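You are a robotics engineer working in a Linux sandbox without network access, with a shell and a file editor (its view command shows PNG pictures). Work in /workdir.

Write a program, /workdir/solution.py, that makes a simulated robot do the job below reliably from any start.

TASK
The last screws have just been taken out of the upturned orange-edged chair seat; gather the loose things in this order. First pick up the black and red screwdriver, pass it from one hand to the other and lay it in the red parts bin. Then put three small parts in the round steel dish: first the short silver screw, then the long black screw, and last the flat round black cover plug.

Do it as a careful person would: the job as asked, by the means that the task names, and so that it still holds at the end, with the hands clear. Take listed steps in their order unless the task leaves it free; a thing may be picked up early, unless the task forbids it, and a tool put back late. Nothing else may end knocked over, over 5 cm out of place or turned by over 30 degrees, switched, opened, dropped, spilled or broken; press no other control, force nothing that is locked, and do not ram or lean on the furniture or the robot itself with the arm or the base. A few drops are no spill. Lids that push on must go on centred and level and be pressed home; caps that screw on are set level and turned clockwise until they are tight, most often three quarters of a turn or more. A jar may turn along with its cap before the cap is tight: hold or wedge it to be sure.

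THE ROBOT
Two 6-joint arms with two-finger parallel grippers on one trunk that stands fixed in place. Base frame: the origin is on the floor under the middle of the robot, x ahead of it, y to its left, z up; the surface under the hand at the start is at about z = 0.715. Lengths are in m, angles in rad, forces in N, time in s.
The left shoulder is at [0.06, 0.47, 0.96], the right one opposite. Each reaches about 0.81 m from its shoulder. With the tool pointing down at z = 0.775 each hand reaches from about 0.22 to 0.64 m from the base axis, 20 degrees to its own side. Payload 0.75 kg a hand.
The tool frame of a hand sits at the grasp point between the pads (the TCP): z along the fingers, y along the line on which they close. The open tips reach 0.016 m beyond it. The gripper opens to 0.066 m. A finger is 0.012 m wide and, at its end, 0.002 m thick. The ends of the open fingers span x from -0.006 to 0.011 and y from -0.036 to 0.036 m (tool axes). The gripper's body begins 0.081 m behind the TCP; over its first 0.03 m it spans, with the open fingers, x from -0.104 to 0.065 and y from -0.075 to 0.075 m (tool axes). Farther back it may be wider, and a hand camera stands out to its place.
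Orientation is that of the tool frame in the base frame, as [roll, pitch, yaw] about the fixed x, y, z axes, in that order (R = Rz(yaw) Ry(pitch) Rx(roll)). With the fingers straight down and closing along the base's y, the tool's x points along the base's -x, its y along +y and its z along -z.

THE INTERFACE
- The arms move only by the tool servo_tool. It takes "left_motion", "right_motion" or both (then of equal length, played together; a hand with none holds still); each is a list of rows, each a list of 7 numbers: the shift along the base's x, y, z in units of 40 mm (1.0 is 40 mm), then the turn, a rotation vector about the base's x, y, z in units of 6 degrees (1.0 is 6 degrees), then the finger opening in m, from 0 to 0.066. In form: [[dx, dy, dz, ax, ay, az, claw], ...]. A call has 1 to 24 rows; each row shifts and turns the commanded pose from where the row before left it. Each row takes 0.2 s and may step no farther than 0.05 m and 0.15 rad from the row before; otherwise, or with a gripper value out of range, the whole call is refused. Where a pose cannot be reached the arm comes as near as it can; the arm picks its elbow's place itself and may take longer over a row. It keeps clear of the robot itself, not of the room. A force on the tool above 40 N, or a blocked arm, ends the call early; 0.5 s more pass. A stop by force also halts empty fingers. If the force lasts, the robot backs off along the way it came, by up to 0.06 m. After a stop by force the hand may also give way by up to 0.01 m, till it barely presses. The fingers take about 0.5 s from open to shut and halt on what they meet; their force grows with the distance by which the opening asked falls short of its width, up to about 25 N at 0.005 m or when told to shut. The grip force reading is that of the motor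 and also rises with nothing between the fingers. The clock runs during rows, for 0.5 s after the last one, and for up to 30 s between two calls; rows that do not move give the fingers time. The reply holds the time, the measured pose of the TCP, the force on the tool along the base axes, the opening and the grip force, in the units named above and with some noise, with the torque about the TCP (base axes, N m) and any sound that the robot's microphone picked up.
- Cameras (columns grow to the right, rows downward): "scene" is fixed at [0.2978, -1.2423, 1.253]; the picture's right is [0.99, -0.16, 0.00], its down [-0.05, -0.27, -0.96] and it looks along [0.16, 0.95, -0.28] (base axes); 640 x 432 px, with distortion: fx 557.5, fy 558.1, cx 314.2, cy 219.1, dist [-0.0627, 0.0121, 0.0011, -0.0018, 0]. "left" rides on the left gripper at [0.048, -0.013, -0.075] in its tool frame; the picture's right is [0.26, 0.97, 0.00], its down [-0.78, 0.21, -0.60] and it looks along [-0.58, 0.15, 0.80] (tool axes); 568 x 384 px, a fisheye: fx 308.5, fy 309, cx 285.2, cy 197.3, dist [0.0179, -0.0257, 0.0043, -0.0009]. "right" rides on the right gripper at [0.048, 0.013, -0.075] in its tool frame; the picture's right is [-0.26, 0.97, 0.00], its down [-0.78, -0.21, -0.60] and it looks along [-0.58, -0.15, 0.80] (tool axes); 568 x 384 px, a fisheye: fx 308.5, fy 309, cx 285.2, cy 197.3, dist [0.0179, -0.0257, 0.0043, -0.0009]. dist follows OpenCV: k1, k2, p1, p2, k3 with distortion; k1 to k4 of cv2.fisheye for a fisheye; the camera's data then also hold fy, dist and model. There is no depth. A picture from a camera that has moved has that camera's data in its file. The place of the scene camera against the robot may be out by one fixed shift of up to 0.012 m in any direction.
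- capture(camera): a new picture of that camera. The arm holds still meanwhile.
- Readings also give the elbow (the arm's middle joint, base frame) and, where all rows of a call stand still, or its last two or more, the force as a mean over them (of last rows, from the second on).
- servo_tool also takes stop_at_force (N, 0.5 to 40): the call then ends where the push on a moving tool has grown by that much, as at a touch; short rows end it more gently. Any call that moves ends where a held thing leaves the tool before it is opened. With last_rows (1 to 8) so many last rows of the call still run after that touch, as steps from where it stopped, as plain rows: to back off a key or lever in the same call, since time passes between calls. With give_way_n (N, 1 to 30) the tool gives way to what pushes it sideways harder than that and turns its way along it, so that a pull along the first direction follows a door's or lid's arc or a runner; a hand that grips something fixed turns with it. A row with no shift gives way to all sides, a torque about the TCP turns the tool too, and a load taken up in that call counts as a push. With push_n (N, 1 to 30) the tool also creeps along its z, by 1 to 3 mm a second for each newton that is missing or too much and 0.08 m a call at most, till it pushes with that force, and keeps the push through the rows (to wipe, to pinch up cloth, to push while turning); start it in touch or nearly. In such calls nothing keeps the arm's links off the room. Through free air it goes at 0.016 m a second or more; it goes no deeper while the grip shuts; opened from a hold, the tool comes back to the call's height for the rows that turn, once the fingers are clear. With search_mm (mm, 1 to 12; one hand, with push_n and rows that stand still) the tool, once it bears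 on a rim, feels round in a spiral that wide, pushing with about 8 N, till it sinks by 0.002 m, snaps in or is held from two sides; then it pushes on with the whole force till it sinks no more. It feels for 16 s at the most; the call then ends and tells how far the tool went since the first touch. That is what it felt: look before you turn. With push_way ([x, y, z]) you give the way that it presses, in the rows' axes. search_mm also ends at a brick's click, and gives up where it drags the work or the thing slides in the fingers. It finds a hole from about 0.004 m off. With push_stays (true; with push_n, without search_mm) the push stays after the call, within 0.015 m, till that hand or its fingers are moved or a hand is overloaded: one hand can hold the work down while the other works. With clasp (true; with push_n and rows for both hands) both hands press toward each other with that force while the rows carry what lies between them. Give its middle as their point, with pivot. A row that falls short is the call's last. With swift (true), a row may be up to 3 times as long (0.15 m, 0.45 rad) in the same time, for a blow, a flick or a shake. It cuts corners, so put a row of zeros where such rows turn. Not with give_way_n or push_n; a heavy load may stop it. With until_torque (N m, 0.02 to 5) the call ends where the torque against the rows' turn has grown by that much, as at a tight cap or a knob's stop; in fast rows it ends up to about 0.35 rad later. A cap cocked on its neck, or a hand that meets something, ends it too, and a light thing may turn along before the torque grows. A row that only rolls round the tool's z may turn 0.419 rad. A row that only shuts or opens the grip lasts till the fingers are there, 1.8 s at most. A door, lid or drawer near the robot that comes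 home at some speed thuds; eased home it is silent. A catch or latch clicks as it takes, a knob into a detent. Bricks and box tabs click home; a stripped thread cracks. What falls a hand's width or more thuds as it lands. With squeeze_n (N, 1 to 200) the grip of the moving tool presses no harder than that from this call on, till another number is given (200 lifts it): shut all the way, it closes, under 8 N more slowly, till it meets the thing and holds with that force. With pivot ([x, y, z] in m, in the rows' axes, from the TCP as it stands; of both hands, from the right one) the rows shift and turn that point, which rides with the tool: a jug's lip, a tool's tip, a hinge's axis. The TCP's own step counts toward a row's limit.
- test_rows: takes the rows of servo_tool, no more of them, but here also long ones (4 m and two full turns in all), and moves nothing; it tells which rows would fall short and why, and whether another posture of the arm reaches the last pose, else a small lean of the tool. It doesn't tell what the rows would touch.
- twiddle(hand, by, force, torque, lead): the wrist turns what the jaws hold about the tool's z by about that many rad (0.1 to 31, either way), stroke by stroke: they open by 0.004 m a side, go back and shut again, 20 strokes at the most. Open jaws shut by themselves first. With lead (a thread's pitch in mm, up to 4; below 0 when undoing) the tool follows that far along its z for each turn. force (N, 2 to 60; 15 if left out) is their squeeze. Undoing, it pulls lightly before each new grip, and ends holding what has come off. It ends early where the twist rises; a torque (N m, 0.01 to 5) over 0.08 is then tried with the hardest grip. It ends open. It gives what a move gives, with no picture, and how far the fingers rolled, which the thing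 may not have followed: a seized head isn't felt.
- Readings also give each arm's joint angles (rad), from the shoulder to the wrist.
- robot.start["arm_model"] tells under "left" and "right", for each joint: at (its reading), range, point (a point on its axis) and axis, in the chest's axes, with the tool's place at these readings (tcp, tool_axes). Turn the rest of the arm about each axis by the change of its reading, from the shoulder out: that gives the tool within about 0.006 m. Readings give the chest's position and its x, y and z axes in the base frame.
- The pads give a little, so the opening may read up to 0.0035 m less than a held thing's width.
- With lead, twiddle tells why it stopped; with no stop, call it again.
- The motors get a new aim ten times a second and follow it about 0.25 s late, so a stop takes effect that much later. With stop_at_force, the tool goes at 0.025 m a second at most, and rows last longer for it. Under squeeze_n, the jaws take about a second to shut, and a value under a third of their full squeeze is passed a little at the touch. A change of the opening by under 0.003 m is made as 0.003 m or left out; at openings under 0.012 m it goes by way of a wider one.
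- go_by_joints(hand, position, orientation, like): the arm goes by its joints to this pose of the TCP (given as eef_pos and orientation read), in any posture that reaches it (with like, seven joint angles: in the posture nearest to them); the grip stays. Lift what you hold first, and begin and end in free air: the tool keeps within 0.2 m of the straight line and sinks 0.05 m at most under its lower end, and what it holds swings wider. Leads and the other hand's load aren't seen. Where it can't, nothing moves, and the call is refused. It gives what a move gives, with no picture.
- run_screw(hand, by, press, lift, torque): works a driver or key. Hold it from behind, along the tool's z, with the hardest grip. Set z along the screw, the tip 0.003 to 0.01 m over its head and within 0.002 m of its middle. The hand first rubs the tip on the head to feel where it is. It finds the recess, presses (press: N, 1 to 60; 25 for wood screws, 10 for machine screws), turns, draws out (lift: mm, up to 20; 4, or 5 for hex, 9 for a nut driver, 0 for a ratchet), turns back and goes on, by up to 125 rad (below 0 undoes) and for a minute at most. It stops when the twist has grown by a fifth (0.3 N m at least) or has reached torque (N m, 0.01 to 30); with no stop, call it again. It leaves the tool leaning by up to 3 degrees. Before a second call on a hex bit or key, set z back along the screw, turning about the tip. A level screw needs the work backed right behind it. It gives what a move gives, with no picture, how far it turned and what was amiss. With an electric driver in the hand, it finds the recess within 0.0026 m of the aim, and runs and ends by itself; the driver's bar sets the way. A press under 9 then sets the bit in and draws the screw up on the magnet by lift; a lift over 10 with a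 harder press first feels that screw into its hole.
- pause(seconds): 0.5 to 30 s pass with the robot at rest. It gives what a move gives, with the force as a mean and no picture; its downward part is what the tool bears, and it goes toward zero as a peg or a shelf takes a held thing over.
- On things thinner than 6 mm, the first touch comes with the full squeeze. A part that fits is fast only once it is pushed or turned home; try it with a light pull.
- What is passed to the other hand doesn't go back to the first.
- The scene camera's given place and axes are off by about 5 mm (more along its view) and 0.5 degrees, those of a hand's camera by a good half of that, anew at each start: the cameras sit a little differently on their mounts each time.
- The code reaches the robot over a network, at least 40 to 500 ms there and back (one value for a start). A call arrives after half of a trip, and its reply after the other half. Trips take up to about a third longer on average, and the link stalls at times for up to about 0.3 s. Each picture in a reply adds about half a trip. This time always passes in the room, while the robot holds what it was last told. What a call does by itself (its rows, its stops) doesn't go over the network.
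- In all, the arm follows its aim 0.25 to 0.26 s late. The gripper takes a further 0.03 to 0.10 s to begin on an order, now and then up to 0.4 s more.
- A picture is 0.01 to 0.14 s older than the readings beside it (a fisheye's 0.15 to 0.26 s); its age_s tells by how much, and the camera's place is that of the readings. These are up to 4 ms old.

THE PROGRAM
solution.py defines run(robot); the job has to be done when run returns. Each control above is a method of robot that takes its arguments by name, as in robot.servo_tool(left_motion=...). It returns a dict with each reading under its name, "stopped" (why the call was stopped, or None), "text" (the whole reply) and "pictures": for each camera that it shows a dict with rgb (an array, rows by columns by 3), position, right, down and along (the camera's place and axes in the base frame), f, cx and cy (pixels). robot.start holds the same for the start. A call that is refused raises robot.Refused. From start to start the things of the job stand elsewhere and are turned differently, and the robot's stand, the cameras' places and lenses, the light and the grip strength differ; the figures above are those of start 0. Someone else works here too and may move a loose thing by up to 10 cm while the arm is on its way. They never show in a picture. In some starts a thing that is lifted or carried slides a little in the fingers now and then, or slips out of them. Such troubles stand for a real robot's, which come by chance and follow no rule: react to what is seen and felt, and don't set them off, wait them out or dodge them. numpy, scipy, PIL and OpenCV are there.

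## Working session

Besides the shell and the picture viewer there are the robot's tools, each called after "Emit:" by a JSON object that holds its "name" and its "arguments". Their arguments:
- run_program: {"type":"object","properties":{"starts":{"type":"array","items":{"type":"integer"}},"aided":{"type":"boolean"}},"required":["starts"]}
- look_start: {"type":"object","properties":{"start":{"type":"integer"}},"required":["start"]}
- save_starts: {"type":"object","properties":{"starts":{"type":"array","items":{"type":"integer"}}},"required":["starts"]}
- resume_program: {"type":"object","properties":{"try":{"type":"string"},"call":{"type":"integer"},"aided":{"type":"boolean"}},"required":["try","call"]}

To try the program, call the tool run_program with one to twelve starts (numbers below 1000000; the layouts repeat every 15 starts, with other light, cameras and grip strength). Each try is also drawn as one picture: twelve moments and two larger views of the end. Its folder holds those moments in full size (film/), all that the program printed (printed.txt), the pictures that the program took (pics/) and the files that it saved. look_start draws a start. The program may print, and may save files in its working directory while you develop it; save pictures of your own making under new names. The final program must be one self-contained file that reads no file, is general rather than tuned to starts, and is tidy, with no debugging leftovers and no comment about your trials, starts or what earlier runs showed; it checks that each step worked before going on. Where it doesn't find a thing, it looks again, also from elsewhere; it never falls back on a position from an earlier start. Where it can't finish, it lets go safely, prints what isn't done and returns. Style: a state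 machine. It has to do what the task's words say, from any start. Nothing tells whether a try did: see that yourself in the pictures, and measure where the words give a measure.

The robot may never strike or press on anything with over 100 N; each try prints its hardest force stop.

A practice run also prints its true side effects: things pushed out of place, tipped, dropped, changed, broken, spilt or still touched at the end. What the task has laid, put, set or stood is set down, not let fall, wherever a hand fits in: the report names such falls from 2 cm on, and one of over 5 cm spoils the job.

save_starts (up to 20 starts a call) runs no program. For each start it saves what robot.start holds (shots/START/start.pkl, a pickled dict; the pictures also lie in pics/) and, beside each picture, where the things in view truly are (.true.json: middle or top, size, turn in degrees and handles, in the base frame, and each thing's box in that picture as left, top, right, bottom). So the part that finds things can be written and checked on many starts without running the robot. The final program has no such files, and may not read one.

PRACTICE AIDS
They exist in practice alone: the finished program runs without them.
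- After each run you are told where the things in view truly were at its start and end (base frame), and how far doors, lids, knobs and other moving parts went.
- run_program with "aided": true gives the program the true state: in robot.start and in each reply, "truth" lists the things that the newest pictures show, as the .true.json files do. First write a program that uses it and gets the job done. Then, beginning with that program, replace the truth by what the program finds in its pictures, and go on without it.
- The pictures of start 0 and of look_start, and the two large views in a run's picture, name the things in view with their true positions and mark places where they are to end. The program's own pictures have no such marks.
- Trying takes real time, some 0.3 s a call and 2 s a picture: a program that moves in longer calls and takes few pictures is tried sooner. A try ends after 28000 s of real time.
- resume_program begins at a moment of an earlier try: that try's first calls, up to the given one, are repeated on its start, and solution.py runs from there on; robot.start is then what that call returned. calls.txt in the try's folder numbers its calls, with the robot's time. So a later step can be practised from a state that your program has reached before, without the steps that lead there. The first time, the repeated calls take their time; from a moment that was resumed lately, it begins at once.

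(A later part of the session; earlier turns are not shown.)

Emit:
{"name": "run_program", "arguments": {"starts": [101,102,103,104,105,106,107,108,109,110,111,112]}}

```text
start 101: the program ran to its end; ended at 414 s after 147 calls; force stops 0; side effects: none; picture: runs/041_start101/film.png
truly, at the start (base frame, m): cross-head screwdriver middle [0.573, 0.268, 0.808], turned -172.0 degrees; parts bin middle [0.556, -0.228, 0.777], turned -173.0 degrees; short screw middle [0.407, 0.2, 0.802], turned -90.0 degrees; parts dish middle [0.366, -0.168, 0.727], turned -83.0 degrees; long screw middle [0.426, 0.08, 0.8], turned -90.0 degrees; cover plug middle [0.259, -0.151, 0.719], turned 38.0 degrees; front left wheel pair middle [0.4, 0.918, 0.964], turned to 0.0 degrees (shut 0.0, open 360.0); castor middle [0.423, 0.933, 0.965], turned -70.0 degrees; front right castor hole middle [0.637, 0.903, 0.981], turned to 0.0 degrees (shut 0.0, open 360.0); castor middle [0.343, 1.025, 0.965], turned -120.0 degrees; front right wheel pair middle [0.316, 1.032, 0.964], turned to 0.0 degrees (shut 0.0, open 360.0); washer middle [0.307, -0.25, 0.716], turned -90.0 degrees
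truly, at the end (base frame, m): cross-head screwdriver middle [0.556, -0.209, 0.761], turned 100.0 degrees; parts bin middle [0.556, -0.228, 0.778], turned -173.0 degrees; short screw middle [0.347, -0.168, 0.724], turned -22.0 degrees; parts dish middle [0.366, -0.168, 0.727], turned -83.0 degrees; long screw middle [0.389, -0.19, 0.724], turned -98.0 degrees; cover plug middle [0.372, -0.146, 0.723], turned 37.0 degrees; washer middle [0.307, -0.25, 0.716], turned -90.0 degrees; seat plate middle [0.645, -0.635, 0.746], turned -90.0 degrees; chair seat middle [0.591, 0.21, 0.763], turned -90.0 degrees
truly, parts that move: front left wheel pair turns from 0 (shut) to 360 (open) degrees: 0 at the start, 0 to 0 on the way, 0 at the end; front right castor hole turns from 0 (shut) to 360 (open) degrees: 0 at the start, 0 to 0 on the way, 0 at the end; front right wheel pair turns from 0 (shut) to 360 (open) degrees: 0 at the start, 0 to 0 on the way, 0 at the end; front left plate hole slides from 0 (shut) to 0 (open) mm: -0 at the start, -0.1 to -0 on the way, -0.1 at the end; front right plate hole slides from 0 (shut) to 0 (open) mm: -0 at the start, -0.1 to -0 on the way, -0.1 at the end; front left armrest hole slides from 0 (shut) to 0 (open) mm: -0 at the start, -0.1 to -0 on the way, -0.1 at the end; back right armrest hole slides from 0 (shut) to 0 (open) mm: -0 at the start, -0.1 to -0 on the way, -0.1 at the end; front right armrest hole slides from 0 (shut) to 0 (open) mm: -0 at the start, -0.1 to -0 on the way, -0.1 at the end
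All put away.

start 102: the program ran to its end; ended at 478 s after 184 calls; force stops 0; side effects: none; picture: runs/041_start102/film.png
truly, at the start (base frame, m): cross-head screwdriver middle [0.534, 0.268, 0.808], turned -172.0 degrees; parts bin middle [0.602, -0.271, 0.777], turned -171.0 degrees; short screw middle [0.368, 0.2, 0.802], turned -90.0 degrees; parts dish middle [0.39, -0.213, 0.727], turned -55.0 degrees; long screw middle [0.387, 0.08, 0.8], turned -90.0 degrees; cover plug middle [0.229, 0.05, 0.719], turned 177.0 degrees; front left wheel pair middle [0.35, 0.918, 0.964], turned to 0.0 degrees (shut 0.0, open 360.0); castor middle [0.373, 0.933, 0.965], turned -70.0 degrees; front right castor hole middle [0.587, 0.903, 0.981], turned to 0.0 degrees (shut 0.0, open 360.0); castor middle [0.293, 1.025, 0.965], turned -120.0 degrees; front right wheel pair middle [0.266, 1.032, 0.964], turned to 0.0 degrees (shut 0.0, open 360.0); washer middle [0.268, -0.25, 0.716], turned -90.0 degrees; front left armrest hole middle [0.326, 0.316, 0.787], slid to -0.0 (shut 0.0, open 0.0)
truly, at the end (base frame, m): cross-head screwdriver middle [0.625, -0.299, 0.791], turned -80.0 degrees; parts bin middle [0.603, -0.271, 0.778], turned -171.0 degrees; short screw middle [0.381, -0.202, 0.724], turned -141.0 degrees; parts dish middle [0.389, -0.214, 0.727], turned -56.0 degrees; long screw middle [0.409, -0.219, 0.724], turned -36.0 degrees; cover plug middle [0.375, -0.231, 0.723], turned 146.0 degrees; washer middle [0.268, -0.25, 0.716], turned -90.0 degrees; seat plate middle [0.595, -0.635, 0.746], turned -90.0 degrees; tilt tension knob middle [0.647, -0.635, 0.764], turned to 0.0 degrees (shut 0.0, open 720.0); chair seat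 middle [0.552, 0.21, 0.763], turned -90.0 degrees
truly, parts that move: front left wheel pair turns from 0 (shut) to 360 (open) degrees: 0 at the start, 0 to 0 on the way, 0 at the end; front right castor hole turns from 0 (shut) to 360 (open) degrees: 0 at the start, 0 to 0 on the way, 0 at the end; front right wheel pair turns from 0 (shut) to 360 (open) degrees: 0 at the start, 0 to 0 on the way, 0 at the end; front left armrest hole slides from 0 (shut) to 0 (open) mm: -0 at the start, -0 to -0 on the way, -0 at the end; tilt tension knob turns from 0 (shut) to 720 (open) degrees: 0 at the start, 0 to 0 on the way, 0 at the end; front right armrest hole slides from 0 (shut) to 0 (open) mm: -0 at the start, -0 to -0 on the way, -0 at the end; front left plate hole slides from 0 (shut) to 0 (open) mm: -0 at the start, -0 to -0 on the way, -0 at the end; front right plate hole slides from 0 (shut) to 0 (open) mm: -0 at the start, -0 to -0 on the way, -0 at the end
pick_part: the right fingers shut to 0 mm, which is no proper hold
All put away.

start 103: the program ran to its end; ended at 425 s after 146 calls; force stops 0; side effects: none; picture: runs/041_start103/film.png
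truly, at the start (base frame, m): cross-head screwdriver middle [0.557, 0.268, 0.808], turned -172.0 degrees; parts bin middle [0.639, -0.237, 0.777], turned 138.0 degrees; short screw middle [0.391, 0.2, 0.802], turned -90.0 degrees; parts dish middle [0.32, -0.159, 0.727], turned 67.0 degrees; long screw middle [0.41, 0.08, 0.8], turned -90.0 degrees; cover plug middle [0.268, 0.033, 0.719], turned -167.0 degrees; front left wheel pair middle [0.4, 0.918, 0.964], turned to 0.0 degrees (shut 0.0, open 360.0); castor middle [0.423, 0.933, 0.965], turned -70.0 degrees; castor middle [0.343, 1.025, 0.965], turned -120.0 degrees; front right wheel pair middle [0.316, 1.032, 0.964], turned to 0.0 degrees (shut 0.0, open 360.0); front right castor hole middle [0.637, 0.903, 0.981], turned to 0.0 degrees (shut 0.0, open 360.0); washer middle [0.291, -0.25, 0.716], turned -90.0 degrees
truly, at the end (base frame, m): cross-head screwdriver middle [0.636, -0.269, 0.79], turned -129.0 degrees; parts bin middle [0.64, -0.236, 0.778], turned 139.0 degrees; short screw middle [0.301, -0.159, 0.727], turned -117.0 degrees; parts dish middle [0.319, -0.159, 0.727], turned 67.0 degrees; long screw middle [0.344, -0.169, 0.724], turned -88.0 degrees; cover plug middle [0.33, -0.139, 0.723], turned -175.0 degrees; washer middle [0.291, -0.25, 0.716], turned -90.0 degrees; chair seat middle [0.575, 0.21, 0.763], turned -90.0 degrees; seat plate middle [0.645, -0.635, 0.746], turned -90.0 degrees
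truly, parts that move: front left wheel pair turns from 0 (shut) to 360 (open) degrees: 0 at the start, 0 to 0 on the way, 0 at the end; front right wheel pair turns from 0 (shut) to 360 (open) degrees: 0 at the start, 0 to 0 on the way, 0 at the end; front right castor hole turns from 0 (shut) to 360 (open) degrees: 0 at the start, 0 to 0 on the way, 0 at the end; front left plate hole slides from 0 (shut) to 0 (open) mm: -0 at the start, -0.1 to -0 on the way, -0.1 at the end; front right plate hole slides from 0 (shut) to 0 (open) mm: -0 at the start, -0.1 to -0 on the way, -0.1 at the end; front left armrest hole slides from 0 (shut) to 0 (open) mm: -0 at the start, -0.1 to -0 on the way, -0.1 at the end; back right armrest hole slides from 0 (shut) to 0 (open) mm: -0 at the start, -0.1 to -0 on the way, -0.1 at the end; front right armrest hole slides from 0 (shut) to 0 (open) mm: -0 at the start, -0.1 to -0 on the way, -0.1 at the end
All put away.

start 104: the program ran to its end; ended at 408 s after 150 calls; force stops 0; side effects: none; picture: runs/041_start104/film.png
truly, at the start (base frame, m): cross-head screwdriver middle [0.616, 0.143, 0.808], turned -172.0 degrees; parts bin middle [0.606, -0.389, 0.777], turned 57.0 degrees; short screw middle [0.45, 0.075, 0.802], turned -90.0 degrees; parts dish middle [0.383, -0.253, 0.727], turned -93.0 degrees; long screw middle [0.469, -0.045, 0.8], turned -90.0 degrees; cover plug middle [0.299, -0.134, 0.719], turned -163.0 degrees; front left wheel pair middle [0.4, 0.868, 0.964], turned to 0.0 degrees (shut 0.0, open 360.0); castor middle [0.423, 0.884, 0.965], turned -70.0 degrees; front right castor hole middle [0.637, 0.853, 0.981], turned to 0.0 degrees (shut 0.0, open 360.0); castor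 middle [0.343, 0.975, 0.965], turned -120.0 degrees; front right wheel pair middle [0.316, 0.982, 0.964], turned to 0.0 degrees (shut 0.0, open 360.0); washer middle [0.35, -0.375, 0.716], turned -90.0 degrees
truly, at the end (base frame, m): cross-head screwdriver middle [0.612, -0.41, 0.761], turned -28.0 degrees; parts bin middle [0.606, -0.389, 0.778], turned 57.0 degrees; short screw middle [0.369, -0.273, 0.727], turned -62.0 degrees; parts dish middle [0.383, -0.253, 0.727], turned -93.0 degrees; long screw middle [0.39, -0.23, 0.724], turned -53.0 degrees; cover plug middle [0.401, -0.266, 0.723], turned 174.0 degrees; washer middle [0.35, -0.375, 0.716], turned -90.0 degrees; back left armrest hole middle [0.572, 0.247, 0.787], slid to -0.0001 (shut 0.0, open 0.0); front left wheel pair middle [0.4, 0.868, 0.964], turned to 0.0 degrees (shut 0.0, open 360.0); castor middle [0.423, 0.884, 0.965], turned -70.0 degrees
truly, parts that move: front left wheel pair turns from 0 (shut) to 360 (open) degrees: 0 at the start, 0 to 0 on the way, 0 at the end; front right castor hole turns from 0 (shut) to 360 (open) degrees: 0 at the start, 0 to 0 on the way, 0 at the end; front right wheel pair turns from 0 (shut) to 360 (open) degrees: 0 at the start, 0 to 0 on the way, 0 at the end; front left plate hole slides from 0 (shut) to 0 (open) mm: -0 at the start, -0.1 to -0 on the way, -0.1 at the end; front left armrest hole slides from 0 (shut) to 0 (open) mm: -0 at the start, -0 to -0 on the way, -0 at the end; front right plate hole slides from 0 (shut) to 0 (open) mm: -0 at the start, -0.1 to -0 on the way, -0.1 at the end; back right armrest hole slides from 0 (shut) to 0 (open) mm: -0 at the start, -0.1 to -0 on the way, -0.1 at the end; front right armrest hole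 slides from 0 (shut) to 0 (open) mm: -0 at the start, -0.1 to -0 on the way, -0.1 at the end
All put away.

start 105: the program ran to its end; ended at 405 s after 147 calls; force stops 0; side effects: none; picture: runs/041_start105/film.png
truly, at the start (base frame, m): cross-head screwdriver middle [0.61, 0.218, 0.808], turned -172.0 degrees; parts bin middle [0.678, -0.238, 0.777], turned -153.0 degrees; short screw middle [0.444, 0.15, 0.802], turned -90.0 degrees; parts dish middle [0.358, -0.21, 0.727], turned 178.0 degrees; long screw middle [0.463, 0.03, 0.8], turned -90.0 degrees; cover plug middle [0.323, -0.032, 0.719], turned -94.0 degrees; front left wheel pair middle [0.45, 0.868, 0.964], turned to 0.0 degrees (shut 0.0, open 360.0); castor middle [0.473, 0.883, 0.965], turned -70.0 degrees; front right wheel pair middle [0.366, 0.982, 0.964], turned to 0.0 degrees (shut 0.0, open 360.0); castor middle [0.393, 0.975, 0.965], turned -120.0 degrees; front right castor hole middle [0.687, 0.853, 0.981], turned to 0.0 degrees (shut 0.0, open 360.0); washer middle [0.344, -0.3, 0.716], turned -90.0 degrees
truly, at the end (base frame, m): cross-head screwdriver middle [0.686, -0.182, 0.807], turned 24.0 degrees; parts bin middle [0.678, -0.238, 0.778], turned -153.0 degrees; short screw middle [0.339, -0.224, 0.724], turned -136.0 degrees; parts dish middle [0.358, -0.21, 0.727], turned 178.0 degrees; long screw middle [0.376, -0.23, 0.724], turned -94.0 degrees; cover plug middle [0.363, -0.189, 0.723], turned -109.0 degrees; washer middle [0.344, -0.3, 0.716], turned -90.0 degrees; front left wheel pair middle [0.45, 0.868, 0.964], turned to 0.0 degrees (shut 0.0, open 360.0); castor middle [0.473, 0.883, 0.965], turned -70.0 degrees
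truly, parts that move: front left wheel pair turns from 0 (shut) to 360 (open) degrees: 0 at the start, 0 to 0 on the way, 0 at the end; front right wheel pair turns from 0 (shut) to 360 (open) degrees: 0 at the start, 0 to 0 on the way, 0 at the end; front right castor hole turns from 0 (shut) to 360 (open) degrees: 0 at the start, 0 to 0 on the way, 0 at the end; front left armrest hole slides from 0 (shut) to 0 (open) mm: -0 at the start, -0.1 to -0 on the way, -0.1 at the end; front right plate hole slides from 0 (shut) to 0 (open) mm: -0 at the start, -0.1 to -0 on the way, -0.1 at the end; front right armrest hole slides from 0 (shut) to 0 (open) mm: -0 at the start, -0.1 to -0 on the way, -0.1 at the end; back right armrest hole slides from 0 (shut) to 0 (open) mm: -0 at the start, -0.1 to -0 on the way, -0.1 at the end; front left plate hole slides from 0 (shut) to 0 (open) mm: -0 at the start, -0.1 to -0 on the way, -0.1 at the end
All put away.

start 106: the program ran to its end; ended at 515 s after 190 calls; force stops 0; side effects: none; picture: runs/041_start106/film.png
truly, at the start (base frame, m): cross-head screwdriver middle [0.616, 0.259, 0.808], turned -172.0 degrees; parts bin middle [0.767, -0.244, 0.777], turned 22.0 degrees; short screw middle [0.45, 0.191, 0.802], turned -90.0 degrees; parts dish middle [0.299, -0.155, 0.727], turned 31.0 degrees; long screw middle [0.469, 0.071, 0.8], turned -90.0 degrees; cover plug middle [0.25, 0.011, 0.719], turned 92.0 degrees; front left wheel pair middle [0.4, 1.018, 0.964], turned to 0.0 degrees (shut 0.0, open 360.0); castor middle [0.423, 1.033, 0.965], turned -70.0 degrees; washer middle [0.35, -0.259, 0.716], turned -90.0 degrees; front right castor hole middle [0.637, 1.003, 0.981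], turned to 0.0 degrees (shut 0.0, open 360.0); castor middle [0.343, 1.125, 0.965], turned -120.0 degrees; front right wheel pair middle [0.316, 1.132, 0.964], turned to 0.0 degrees (shut 0.0, open 360.0)
truly, at the end (base frame, m): cross-head screwdriver middle [0.804, -0.21, 0.815], turned 21.0 degrees; parts bin middle [0.768, -0.244, 0.778], turned 22.0 degrees; short screw middle [0.322, -0.118, 0.724], turned -91.0 degrees; parts dish middle [0.3, -0.156, 0.727], turned 31.0 degrees; long screw middle [0.305, -0.169, 0.724], turned -30.0 degrees; cover plug middle [0.293, -0.136, 0.723], turned 115.0 degrees; washer middle [0.35, -0.259, 0.716], turned -90.0 degrees; seat plate middle [0.645, -0.535, 0.746], turned -90.0 degrees; tilt tension knob middle [0.697, -0.535, 0.764], turned to 0.0 degrees (shut 0.0, open 720.0); height lever middle [0.6, -0.716, 0.746], turned to -0.0 degrees (shut 0.0, open 6.0)
truly, parts that move: front left wheel pair turns from 0 (shut) to 360 (open) degrees: 0 at the start, 0 to 0 on the way, 0 at the end; front right castor hole turns from 0 (shut) to 360 (open) degrees: 0 at the start, 0 to 0 on the way, 0 at the end; front right wheel pair turns from 0 (shut) to 360 (open) degrees: 0 at the start, 0 to 0 on the way, 0 at the end; tilt tension knob turns from 0 (shut) to 720 (open) degrees: 0 at the start, 0 to 0 on the way, 0 at the end; front right plate hole slides from 0 (shut) to 0 (open) mm: -0 at the start, -0.1 to -0 on the way, -0.1 at the end; front left armrest hole slides from 0 (shut) to 0 (open) mm: -0 at the start, -0.1 to -0 on the way, -0.1 at the end; front right armrest hole slides from 0 (shut) to 0 (open) mm: -0 at the start, -0.2 to -0 on the way, -0.2 at the end; front left plate hole slides from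 0 (shut) to 0 (open) mm: -0 at the start, -0.1 to -0 on the way, -0.1 at the end
lay_part: the right arm stopped short (stopped in row 10 (right hand): the held thing left the tool; the commanded pose is now the measured one)
check_part: the long black screw is not in the dish
All put away.

start 107: the program ran to its end; ended at 368 s after 130 calls; force stops 0; side effects: none; picture: runs/041_start107/film.png
truly, at the start (base frame, m): cross-head screwdriver middle [0.566, 0.181, 0.808], turned -172.0 degrees; parts bin middle [0.643, -0.264, 0.777], turned -68.0 degrees; short screw middle [0.4, 0.113, 0.802], turned -90.0 degrees; parts dish middle [0.343, -0.197, 0.727], turned 89.0 degrees; long screw middle [0.419, -0.007, 0.8], turned -90.0 degrees; cover plug middle [0.264, -0.029, 0.719], turned -162.0 degrees; front left wheel pair middle [0.35, 0.868, 0.964], turned to 0.0 degrees (shut 0.0, open 360.0); castor middle [0.373, 0.883, 0.965], turned -70.0 degrees; front right castor hole middle [0.587, 0.853, 0.981], turned to 0.0 degrees (shut 0.0, open 360.0); castor middle [0.293, 0.975, 0.965], turned -120.0 degrees; front right wheel pair middle [0.266, 0.982, 0.964], turned to 0.0 degrees (shut 0.0, open 360.0); washer middle [0.3, -0.337, 0.716], turned -90.0 degrees
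truly, at the end (base frame, m): cross-head screwdriver middle [0.618, -0.288, 0.763], turned -151.0 degrees; parts bin middle [0.644, -0.264, 0.778], turned -68.0 degrees; short screw middle [0.312, -0.213, 0.727], turned 119.0 degrees; parts dish middle [0.343, -0.197, 0.727], turned 89.0 degrees; long screw middle [0.37, -0.191, 0.724], turned -46.0 degrees; cover plug middle [0.328, -0.18, 0.723], turned -162.0 degrees; washer middle [0.3, -0.337, 0.716], turned -90.0 degrees; back left armrest hole middle [0.522, 0.285, 0.787], slid to -0.0001 (shut 0.0, open 0.0); front left wheel pair middle [0.35, 0.868, 0.964], turned to 0.0 degrees (shut 0.0, open 360.0); seat plate middle [0.595, -0.685, 0.746], turned -90.0 degrees; tilt tension knob middle [0.647, -0.685, 0.764], turned to 0.0 degrees (shut 0.0, open 720.0)
truly, parts that move: front left wheel pair turns from 0 (shut) to 360 (open) degrees: 0 at the start, 0 to 0 on the way, 0 at the end; front right castor hole turns from 0 (shut) to 360 (open) degrees: 0 at the start, 0 to 0 on the way, 0 at the end; front right wheel pair turns from 0 (shut) to 360 (open) degrees: 0 at the start, 0 to 0 on the way, 0 at the end; front left plate hole slides from 0 (shut) to 0 (open) mm: -0 at the start, -0.1 to -0 on the way, -0.1 at the end; front left armrest hole slides from 0 (shut) to 0 (open) mm: -0 at the start, -0 to -0 on the way, -0 at the end; front right plate hole slides from 0 (shut) to 0 (open) mm: -0 at the start, -0.1 to -0 on the way, -0.1 at the end; back right armrest hole slides from 0 (shut) to 0 (open) mm: -0 at the start, -0.1 to -0 on the way, -0.1 at the end; front right armrest hole slides from 0 (shut) to 0 (open) mm: -0 at the start, -0.1 to -0 on the way, -0.1 at the end
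lay_part: the right arm stopped short (stopped in row 6 (right hand): the held thing left the tool; the commanded pose is now the measured one)
All put away.

start 108: the program ran to its end; ended at 499 s after 176 calls; force stops 1, the hardest at 40 N; side effects: none; picture: runs/041_start108/film.png
truly, at the start (base frame, m): cross-head screwdriver middle [0.616, 0.212, 0.808], turned -172.0 degrees; parts bin middle [0.679, -0.298, 0.777], turned 31.0 degrees; short screw middle [0.45, 0.144, 0.802], turned -90.0 degrees; parts dish middle [0.423, -0.173, 0.727], turned 117.0 degrees; long screw middle [0.469, 0.024, 0.8], turned -90.0 degrees; cover plug middle [0.338, -0.055, 0.719], turned -173.0 degrees; front left wheel pair middle [0.4, 0.918, 0.964], turned to 0.0 degrees (shut 0.0, open 360.0); castor middle [0.423, 0.934, 0.965], turned -70.0 degrees; washer middle [0.35, -0.306, 0.716], turned -90.0 degrees; front right castor hole middle [0.637, 0.903, 0.981], turned to 0.0 degrees (shut 0.0, open 360.0); castor middle [0.343, 1.025, 0.965], turned -120.0 degrees; front right wheel pair middle [0.316, 1.032, 0.964], turned to 0.0 degrees (shut 0.0, open 360.0)
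truly, at the end (base frame, m): cross-head screwdriver middle [0.704, -0.27, 0.809], turned 29.0 degrees; parts bin middle [0.679, -0.298, 0.778], turned 31.0 degrees; short screw middle [0.401, -0.173, 0.724], turned -21.0 degrees; parts dish middle [0.422, -0.174, 0.727], turned 117.0 degrees; long screw middle [0.442, -0.155, 0.724], turned -100.0 degrees; cover plug middle [0.436, -0.189, 0.723], turned 169.0 degrees; washer middle [0.35, -0.306, 0.716], turned -90.0 degrees; seat plate middle [0.645, -0.635, 0.746], turned -90.0 degrees
truly, parts that move: front left wheel pair turns from 0 (shut) to 360 (open) degrees: 0 at the start, 0 to 0 on the way, 0 at the end; front right castor hole turns from 0 (shut) to 360 (open) degrees: 0 at the start, 0 to 0 on the way, 0 at the end; front right wheel pair turns from 0 (shut) to 360 (open) degrees: 0 at the start, 0 to 0 on the way, 0 at the end; front left armrest hole slides from 0 (shut) to 0 (open) mm: -0 at the start, -0.1 to -0 on the way, -0.1 at the end; front right plate hole slides from 0 (shut) to 0 (open) mm: -0 at the start, -0 to -0 on the way, -0 at the end; front right armrest hole slides from 0 (shut) to 0 (open) mm: -0 at the start, -0.1 to -0 on the way, -0.1 at the end; back right armrest hole slides from 0 (shut) to 0 (open) mm: -0 at the start, -0.1 to -0 on the way, -0.1 at the end; front left plate hole slides from 0 (shut) to 0 (open) mm: -0 at the start, -0.1 to -0 on the way, -0.1 at the end
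pick_part: the right arm stopped short (stopped in row 5 (right hand): the force on the tool passed its limit at 40 N (the readings are from after the stop); the commanded pose is now the measured one)
All put away.

start 109: the program ran to its end; ended at 378 s after 134 calls; force stops 0; side effects: none; picture: runs/041_start109/film.png
truly, at the start (base frame, m): cross-head screwdriver middle [0.566, 0.166, 0.808], turned -172.0 degrees; parts bin middle [0.682, -0.322, 0.777], turned -170.0 degrees; short screw middle [0.4, 0.098, 0.802], turned -90.0 degrees; parts dish middle [0.381, -0.247, 0.727], turned -60.0 degrees; long screw middle [0.419, -0.022, 0.8], turned -90.0 degrees; cover plug middle [0.256, -0.055, 0.719], turned -134.0 degrees; front left wheel pair middle [0.35, 0.868, 0.964], turned to 0.0 degrees (shut 0.0, open 360.0); castor middle [0.373, 0.884, 0.965], turned -70.0 degrees; front right castor hole middle [0.587, 0.853, 0.981], turned to 0.0 degrees (shut 0.0, open 360.0); castor middle [0.293, 0.975, 0.965], turned -120.0 degrees; front right wheel pair middle [0.266, 0.982, 0.964], turned to 0.0 degrees (shut 0.0, open 360.0); washer middle [0.3, -0.352, 0.716], turned -90.0 degrees
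truly, at the end (base frame, m): cross-head screwdriver middle [0.719, -0.321, 0.809], turned 9.0 degrees; parts bin middle [0.682, -0.322, 0.778], turned -171.0 degrees; short screw middle [0.365, -0.261, 0.727], turned -79.0 degrees; parts dish middle [0.382, -0.248, 0.727], turned -60.0 degrees; long screw middle [0.378, -0.232, 0.724], turned 129.0 degrees; cover plug middle [0.404, -0.256, 0.723], turned -152.0 degrees; washer middle [0.3, -0.352, 0.716], turned -90.0 degrees; back left armrest hole middle [0.522, 0.27, 0.787], slid to -0.0001 (shut 0.0, open 0.0); front left wheel pair middle [0.35, 0.868, 0.964], turned to 0.0 degrees (shut 0.0, open 360.0); castor middle [0.373, 0.884, 0.965], turned -70.0 degrees; seat plate middle [0.595, -0.685, 0.746], turned -90.0 degrees; tilt tension knob middle [0.647, -0.685, 0.764], turned to 0.0 degrees (shut 0.0, open 720.0)
truly, parts that move: front left wheel pair turns from 0 (shut) to 360 (open) degrees: 0 at the start, 0 to 0 on the way, 0 at the end; front right castor hole turns from 0 (shut) to 360 (open) degrees: 0 at the start, 0 to 0 on the way, 0 at the end; front right wheel pair turns from 0 (shut) to 360 (open) degrees: 0 at the start, 0 to 0 on the way, 0 at the end; front left armrest hole slides from 0 (shut) to 0 (open) mm: -0 at the start, -0 to -0 on the way, -0 at the end; front left plate hole slides from 0 (shut) to 0 (open) mm: -0 at the start, -0.1 to -0 on the way, -0.1 at the end; front right plate hole slides from 0 (shut) to 0 (open) mm: -0 at the start, -0.1 to -0 on the way, -0.1 at the end; back right armrest hole slides from 0 (shut) to 0 (open) mm: -0 at the start, -0.1 to -0 on the way, -0.1 at the end; back left armrest hole slides from 0 (shut) to 0 (open) mm: -0 at the start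, -0.1 to -0 on the way, -0.1 at the end
All put away.

start 110: the program ran to its end; ended at 386 s after 128 calls; force stops 0; side effects: none; picture: runs/041_start110/film.png
truly, at the start (base frame, m): cross-head screwdriver middle [0.566, 0.157, 0.808], turned -172.0 degrees; parts bin middle [0.691, -0.323, 0.777], turned -39.0 degrees; short screw middle [0.4, 0.089, 0.802], turned -90.0 degrees; parts dish middle [0.345, -0.258, 0.727], turned 138.0 degrees; long screw middle [0.419, -0.031, 0.8], turned -90.0 degrees; cover plug middle [0.282, -0.014, 0.719], turned 44.0 degrees; front left wheel pair middle [0.35, 0.868, 0.964], turned to 0.0 degrees (shut 0.0, open 360.0); castor middle [0.373, 0.883, 0.965], turned -70.0 degrees; front right castor hole middle [0.587, 0.853, 0.981], turned to 0.0 degrees (shut 0.0, open 360.0); castor middle [0.293, 0.975, 0.965], turned -120.0 degrees; front right wheel pair middle [0.266, 0.982, 0.964], turned to 0.0 degrees (shut 0.0, open 360.0); washer middle [0.3, -0.361, 0.716], turned -90.0 degrees
truly, at the end (base frame, m): cross-head screwdriver middle [0.672, -0.347, 0.762], turned -146.0 degrees; parts bin middle [0.691, -0.323, 0.778], turned -39.0 degrees; short screw middle [0.323, -0.27, 0.724], turned -109.0 degrees; parts dish middle [0.341, -0.256, 0.727], turned 138.0 degrees; long screw middle [0.368, -0.264, 0.724], turned -57.0 degrees; cover plug middle [0.348, -0.239, 0.723], turned 81.0 degrees; washer middle [0.3, -0.361, 0.716], turned -90.0 degrees; back left armrest hole middle [0.522, 0.261, 0.787], slid to -0.0001 (shut 0.0, open 0.0); front left wheel pair middle [0.35, 0.868, 0.964], turned to 0.0 degrees (shut 0.0, open 360.0); castor middle [0.373, 0.883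, 0.965], turned -70.0 degrees; seat plate middle [0.595, -0.685, 0.746], turned -90.0 degrees; tilt tension knob middle [0.647, -0.685, 0.764], turned to 0.0 degrees (shut 0.0, open 720.0)
truly, parts that move: front left wheel pair turns from 0 (shut) to 360 (open) degrees: 0 at the start, 0 to 0 on the way, 0 at the end; front right castor hole turns from 0 (shut) to 360 (open) degrees: 0 at the start, 0 to 0 on the way, 0 at the end; front right wheel pair turns from 0 (shut) to 360 (open) degrees: 0 at the start, 0 to 0 on the way, 0 at the end; front left armrest hole slides from 0 (shut) to 0 (open) mm: -0 at the start, -0 to -0 on the way, -0 at the end; front right armrest hole slides from 0 (shut) to 0 (open) mm: -0 at the start, -0.1 to -0 on the way, -0.1 at the end; front left plate hole slides from 0 (shut) to 0 (open) mm: -0 at the start, -0.1 to -0 on the way, -0.1 at the end; front right plate hole slides from 0 (shut) to 0 (open) mm: -0 at the start, -0.1 to -0 on the way, -0.1 at the end; back right armrest hole slides from 0 (shut) to 0 (open) mm: -0 at the start, -0.1 to -0 on the way, -0.1 at the end
All put away.

start 111: the program ran to its end; ended at 537 s after 212 calls; force stops 1, the hardest at 40 N; side effects: none; picture: runs/041_start111/film.png
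truly, at the start (base frame, m): cross-head screwdriver middle [0.716, 0.268, 0.808], turned -172.0 degrees; parts bin middle [0.713, -0.304, 0.777], turned -89.0 degrees; short screw middle [0.55, 0.2, 0.802], turned -90.0 degrees; parts dish middle [0.467, -0.162, 0.727], turned 168.0 degrees; long screw middle [0.569, 0.08, 0.8], turned -90.0 degrees; cover plug middle [0.313, -0.102, 0.719], turned 15.0 degrees; front left wheel pair middle [0.4, 0.918, 0.964], turned to 0.0 degrees (shut 0.0, open 360.0); castor middle [0.423, 0.934, 0.965], turned -70.0 degrees; washer middle [0.45, -0.25, 0.716], turned -90.0 degrees; castor middle [0.343, 1.025, 0.965], turned -120.0 degrees; front right wheel pair middle [0.316, 1.032, 0.964], turned to 0.0 degrees (shut 0.0, open 360.0); front right castor hole middle [0.637, 0.903, 0.981], turned to 0.0 degrees (shut 0.0, open 360.0)
truly, at the end (base frame, m): cross-head screwdriver middle [0.667, -0.274, 0.806], turned 95.0 degrees; parts bin middle [0.713, -0.304, 0.778], turned -89.0 degrees; short screw middle [0.459, -0.134, 0.724], turned 45.0 degrees; parts dish middle [0.467, -0.162, 0.727], turned 168.0 degrees; long screw middle [0.479, -0.178, 0.724], turned 126.0 degrees; cover plug middle [0.447, -0.168, 0.723], turned -3.0 degrees; washer middle [0.45, -0.25, 0.716], turned -90.0 degrees; seat plate middle [0.645, -0.635, 0.746], turned -90.0 degrees
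truly, parts that move: front left wheel pair turns from 0 (shut) to 360 (open) degrees: 0 at the start, 0 to 0 on the way, 0 at the end; front right wheel pair turns from 0 (shut) to 360 (open) degrees: 0 at the start, 0 to 0 on the way, 0 at the end; front right castor hole turns from 0 (shut) to 360 (open) degrees: 0 at the start, 0 to 0 on the way, 0 at the end; front right armrest hole slides from 0 (shut) to 0 (open) mm: -0 at the start, -0.2 to -0 on the way, -0.2 at the end; front left armrest hole slides from 0 (shut) to 0 (open) mm: -0 at the start, -0.2 to -0 on the way, -0.2 at the end; tilt tension knob turns from 0 (shut) to 720 (open) degrees: 0 at the start, 0 to 0 on the way, 0 at the end; front left plate hole slides from 0 (shut) to 0 (open) mm: -0 at the start, -0.2 to -0 on the way, -0.2 at the end; front right plate hole slides from 0 (shut) to 0 (open) mm: -0 at the start, -0 to -0 on the way, -0 at the end
pick_part: the right arm stopped short (stopped in row 6 (right hand): the force on the tool passed its limit at 40 N (the readings are from after the stop); the commanded pose is now the measured one)
pick_part: the right fingers shut to 0 mm, which is no proper hold
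All put away.

start 112: the program ran to its end; ended at 449 s after 156 calls; force stops 0; side effects: none; picture: runs/041_start112/film.png
truly, at the start (base frame, m): cross-head screwdriver middle [0.58, 0.268, 0.808], turned -172.0 degrees; parts bin middle [0.625, -0.233, 0.777], turned -129.0 degrees; short screw middle [0.414, 0.2, 0.802], turned -90.0 degrees; parts dish middle [0.371, -0.132, 0.727], turned 90.0 degrees; long screw middle [0.433, 0.08, 0.8], turned -90.0 degrees; cover plug middle [0.251, -0.043, 0.719], turned 78.0 degrees; front left wheel pair middle [0.4, 0.918, 0.964], turned to 0.0 degrees (shut 0.0, open 360.0); castor middle [0.423, 0.934, 0.965], turned -70.0 degrees; castor middle [0.343, 1.025, 0.965], turned -120.0 degrees; front right wheel pair middle [0.316, 1.032, 0.964], turned to 0.0 degrees (shut 0.0, open 360.0); washer middle [0.314, -0.25, 0.716], turned -90.0 degrees; front right castor hole middle [0.637, 0.903, 0.981], turned to 0.0 degrees (shut 0.0, open 360.0)
truly, at the end (base frame, m): cross-head screwdriver middle [0.66, -0.245, 0.792], turned -37.0 degrees; parts bin middle [0.625, -0.233, 0.778], turned -129.0 degrees; short screw middle [0.387, -0.143, 0.727], turned -128.0 degrees; parts dish middle [0.37, -0.133, 0.727], turned 91.0 degrees; long screw middle [0.378, -0.115, 0.724], turned -89.0 degrees; cover plug middle [0.352, -0.143, 0.723], turned 90.0 degrees; washer middle [0.314, -0.25, 0.716], turned -90.0 degrees; seat plate middle [0.645, -0.635, 0.746], turned -90.0 degrees; chair seat middle [0.598, 0.21, 0.763], turned -90.0 degrees
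truly, parts that move: front left wheel pair turns from 0 (shut) to 360 (open) degrees: 0 at the start, 0 to 0 on the way, 0 at the end; front right wheel pair turns from 0 (shut) to 360 (open) degrees: 0 at the start, 0 to 0 on the way, 0 at the end; front right castor hole turns from 0 (shut) to 360 (open) degrees: 0 at the start, 0 to 0 on the way, 0 at the end; front left plate hole slides from 0 (shut) to 0 (open) mm: -0 at the start, -0.1 to -0 on the way, -0.1 at the end; front right plate hole slides from 0 (shut) to 0 (open) mm: -0 at the start, -0.1 to -0 on the way, -0.1 at the end; front left armrest hole slides from 0 (shut) to 0 (open) mm: -0 at the start, -0.1 to -0 on the way, -0.1 at the end; back right armrest hole slides from 0 (shut) to 0 (open) mm: -0 at the start, -0 to -0 on the way, -0 at the end; front right armrest hole slides from 0 (shut) to 0 (open) mm: -0 at the start, -0.1 to -0 on the way, -0.1 at the end
All put away.
```

```bash
cd /workdir && md5sum solution.py dev/final_a.py && wc -l solution.py && ls runs | tail -15 && for s in 102 106 107 108 111; do echo "== $s"; cat runs/041_start$s/printed.txt; done
```

```text
6cf5ccef7b7fa623f7165d7e731e6d90  solution.py
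6cf5ccef7b7fa623f7165d7e731e6d90  dev/final_a.py
1874 solution.py
040_start89
040_start90
040_start99
041_start101
041_start102
041_start103
041_start104
041_start105
041_start106
041_start107
041_start108
041_start109
041_start110
041_start111
041_start112
== 102
pick_part: the right fingers shut to 0 mm, which is no proper hold
All put away.
== 106
lay_part: the right arm stopped short (stopped in row 10 (right hand): the held thing left the tool; the commanded pose is now the measured one)
check_part: the long black screw is not in the dish
All put away.
== 107
lay_part: the right arm stopped short (stopped in row 6 (right hand): the held thing left the tool; the commanded pose is now the measured one)
All put away.
== 108
pick_part: the right arm stopped short (stopped in row 5 (right hand): the force on the tool passed its limit at 40 N (the readings are from after the stop); the commanded pose is now the measured one)
All put away.
== 111
pick_part: the right arm stopped short (stopped in row 6 (right hand): the force on the tool passed its limit at 40 N (the readings are from after the stop); the commanded pose is now the measured one)
pick_part: the right fingers shut to 0 mm, which is no proper hold
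All put away.
```

```bash
cd /workdir && ls runs/041_start108 runs/041_start108/film && cat runs/041_start108/calls.txt | cut -c1-220 | head -250
```

```text
runs/041_start108:
calls.txt
film
film.png
pics
printed.txt
solution.py

runs/041_start108/film:
00_0s.png
01_19s.png
02_39s.png
03_89s.png
04_113s.png
05_164s.png
06_193s.png
07_242s.png
08_285s.png
09_359s.png
10_427s.png
11_499s.png
1 3.1 s servo_tool
2 6.0 s servo_tool
3 6.2 s capture
4 8.9 s servo_tool
5 9.2 s capture
6 12.4 s servo_tool
7 12.7 s capture
8 15.7 s servo_tool
9 16.0 s capture
10 19.3 s servo_tool
11 19.5 s capture
12 24.4 s servo_tool
13 24.7 s capture
14 28.6 s servo_tool
15 32.1 s servo_tool
16 32.3 s capture
17 35.6 s servo_tool
18 35.9 s capture
19 38.9 s servo_tool
20 39.2 s capture
21 41.7 s servo_tool
22 42.0 s capture
23 45.5 s servo_tool
24 45.8 s capture
25 72.2 s servo_tool
26 75.9 s servo_tool
27 76.2 s capture
28 81.7 s servo_tool
29 81.9 s capture
30 84.5 s servo_tool
31 86.6 s servo_tool
32 88.6 s servo_tool
33 92.2 s servo_tool
34 99.5 s servo_tool
35 102.5 s servo_tool
36 104.1 s servo_tool
37 107.0 s servo_tool
38 109.5 s servo_tool
39 112.9 s servo_tool
40 113.2 s capture
41 118.0 s servo_tool
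42 118.3 s capture
43 120.8 s servo_tool
44 122.9 s servo_tool
45 124.9 s servo_tool
46 126.5 s servo_tool
47 128.0 s servo_tool
48 131.6 s servo_tool
49 163.9 s servo_tool
50 168.7 s servo_tool
51 170.2 s servo_tool
52 175.3 s servo_tool
53 175.6 s capture
54 179.7 s servo_tool
55 181.9 s servo_tool
56 183.9 s servo_tool
57 187.3 s servo_tool
58 190.7 s servo_tool
59 193.2 s servo_tool
60 193.4 s capture
61 198.7 s servo_tool
62 204.2 s servo_tool
63 204.5 s capture
64 239.9 s servo_tool
65 242.3 s servo_tool
66 242.5 s capture
67 242.9 s capture
68 245.0 s servo_tool
69 245.2 s capture
70 248.9 s servo_tool
71 251.8 s servo_tool
72 253.7 s servo_tool
73 255.9 s servo_tool
74 258.2 s servo_tool
75 260.9 s servo_tool
76 263.8 s servo_tool
77 269.6 s servo_tool
78 272.0 s servo_tool
79 272.2 s capture
80 277.5 s servo_tool
81 281.4 s servo_tool
82 281.7 s capture
83 284.7 s servo_tool
84 285.0 s capture
85 290.0 s servo_tool
86 290.3 s capture
87 293.1 s servo_tool
88 295.4 s servo_tool
89 297.4 s servo_tool
90 300.3 s servo_tool
91 302.2 s servo_tool
92 306.2 s servo_tool
93 306.4 s capture
94 308.6 s servo_tool
95 310.8 s servo_tool
96 312.8 s servo_tool
97 314.9 s servo_tool
98 317.4 s servo_tool
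99 323.2 s servo_tool
100 324.3 s servo_tool
101 329.7 s servo_tool
102 330.1 s capture
103 333.6 s servo_tool
104 333.9 s capture
105 340.3 s servo_tool
106 340.5 s capture
107 343.5 s servo_tool
108 345.6 s servo_tool
109 347.6 s servo_tool
110 350.9 s servo_tool
111 352.9 s servo_tool
112 358.8 s servo_tool
113 359.0 s capture
114 361.1 s servo_tool
115 363.3 s servo_tool
116 365.1 s servo_tool
117 367.0 s servo_tool
118 369.4 s servo_tool
119 373.3 s servo_tool
120 373.5 s capture
121 377.0 s servo_tool
122 377.4 s capture
123 380.5 s servo_tool
124 380.8 s capture
125 386.0 s servo_tool
126 386.3 s capture
127 389.2 s servo_tool
128 391.4 s servo_tool
129 393.3 s servo_tool
130 396.0 s servo_tool
131 398.0 s servo_tool
132 402.9 s servo_tool
133 403.1 s capture
134 405.8 s servo_tool
135 407.8 s servo_tool
136 409.5 s servo_tool
137 411.8 s servo_tool
138 414.2 s servo_tool
139 419.6 s servo_tool
140 419.8 s capture
141 423.3 s servo_tool
142 423.5 s capture
143 426.6 s servo_tool
144 426.8 s capture
145 430.6 s servo_tool
146 430.9 s capture
147 433.8 s servo_tool
148 435.9 s servo_tool
149 437.8 s servo_tool
150 439.4 s servo_tool
151 441.2 s servo_tool
152 442.5 s pause
153 444.9 s servo_tool
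154 447.2 s servo_tool
155 450.9 s servo_tool
156 453.8 s servo_tool
157 454.1 s capture
158 457.2 s servo_tool
159 457.5 s capture
160 461.3 s servo_tool
161 461.6 s capture
162 464.5 s servo_tool
163 466.6 s servo_tool
164 468.6 s servo_tool
165 471.4 s servo_tool
166 473.3 s servo_tool
167 477.7 s servo_tool
168 478.0 s capture
169 480.8 s servo_tool
170 482.7 s servo_tool
171 484.7 s servo_tool
172 487.9 s servo_tool
173 490.2 s servo_tool
174 493.6 s servo_tool
175 493.9 s capture
176 498.5 s servo_tool
```

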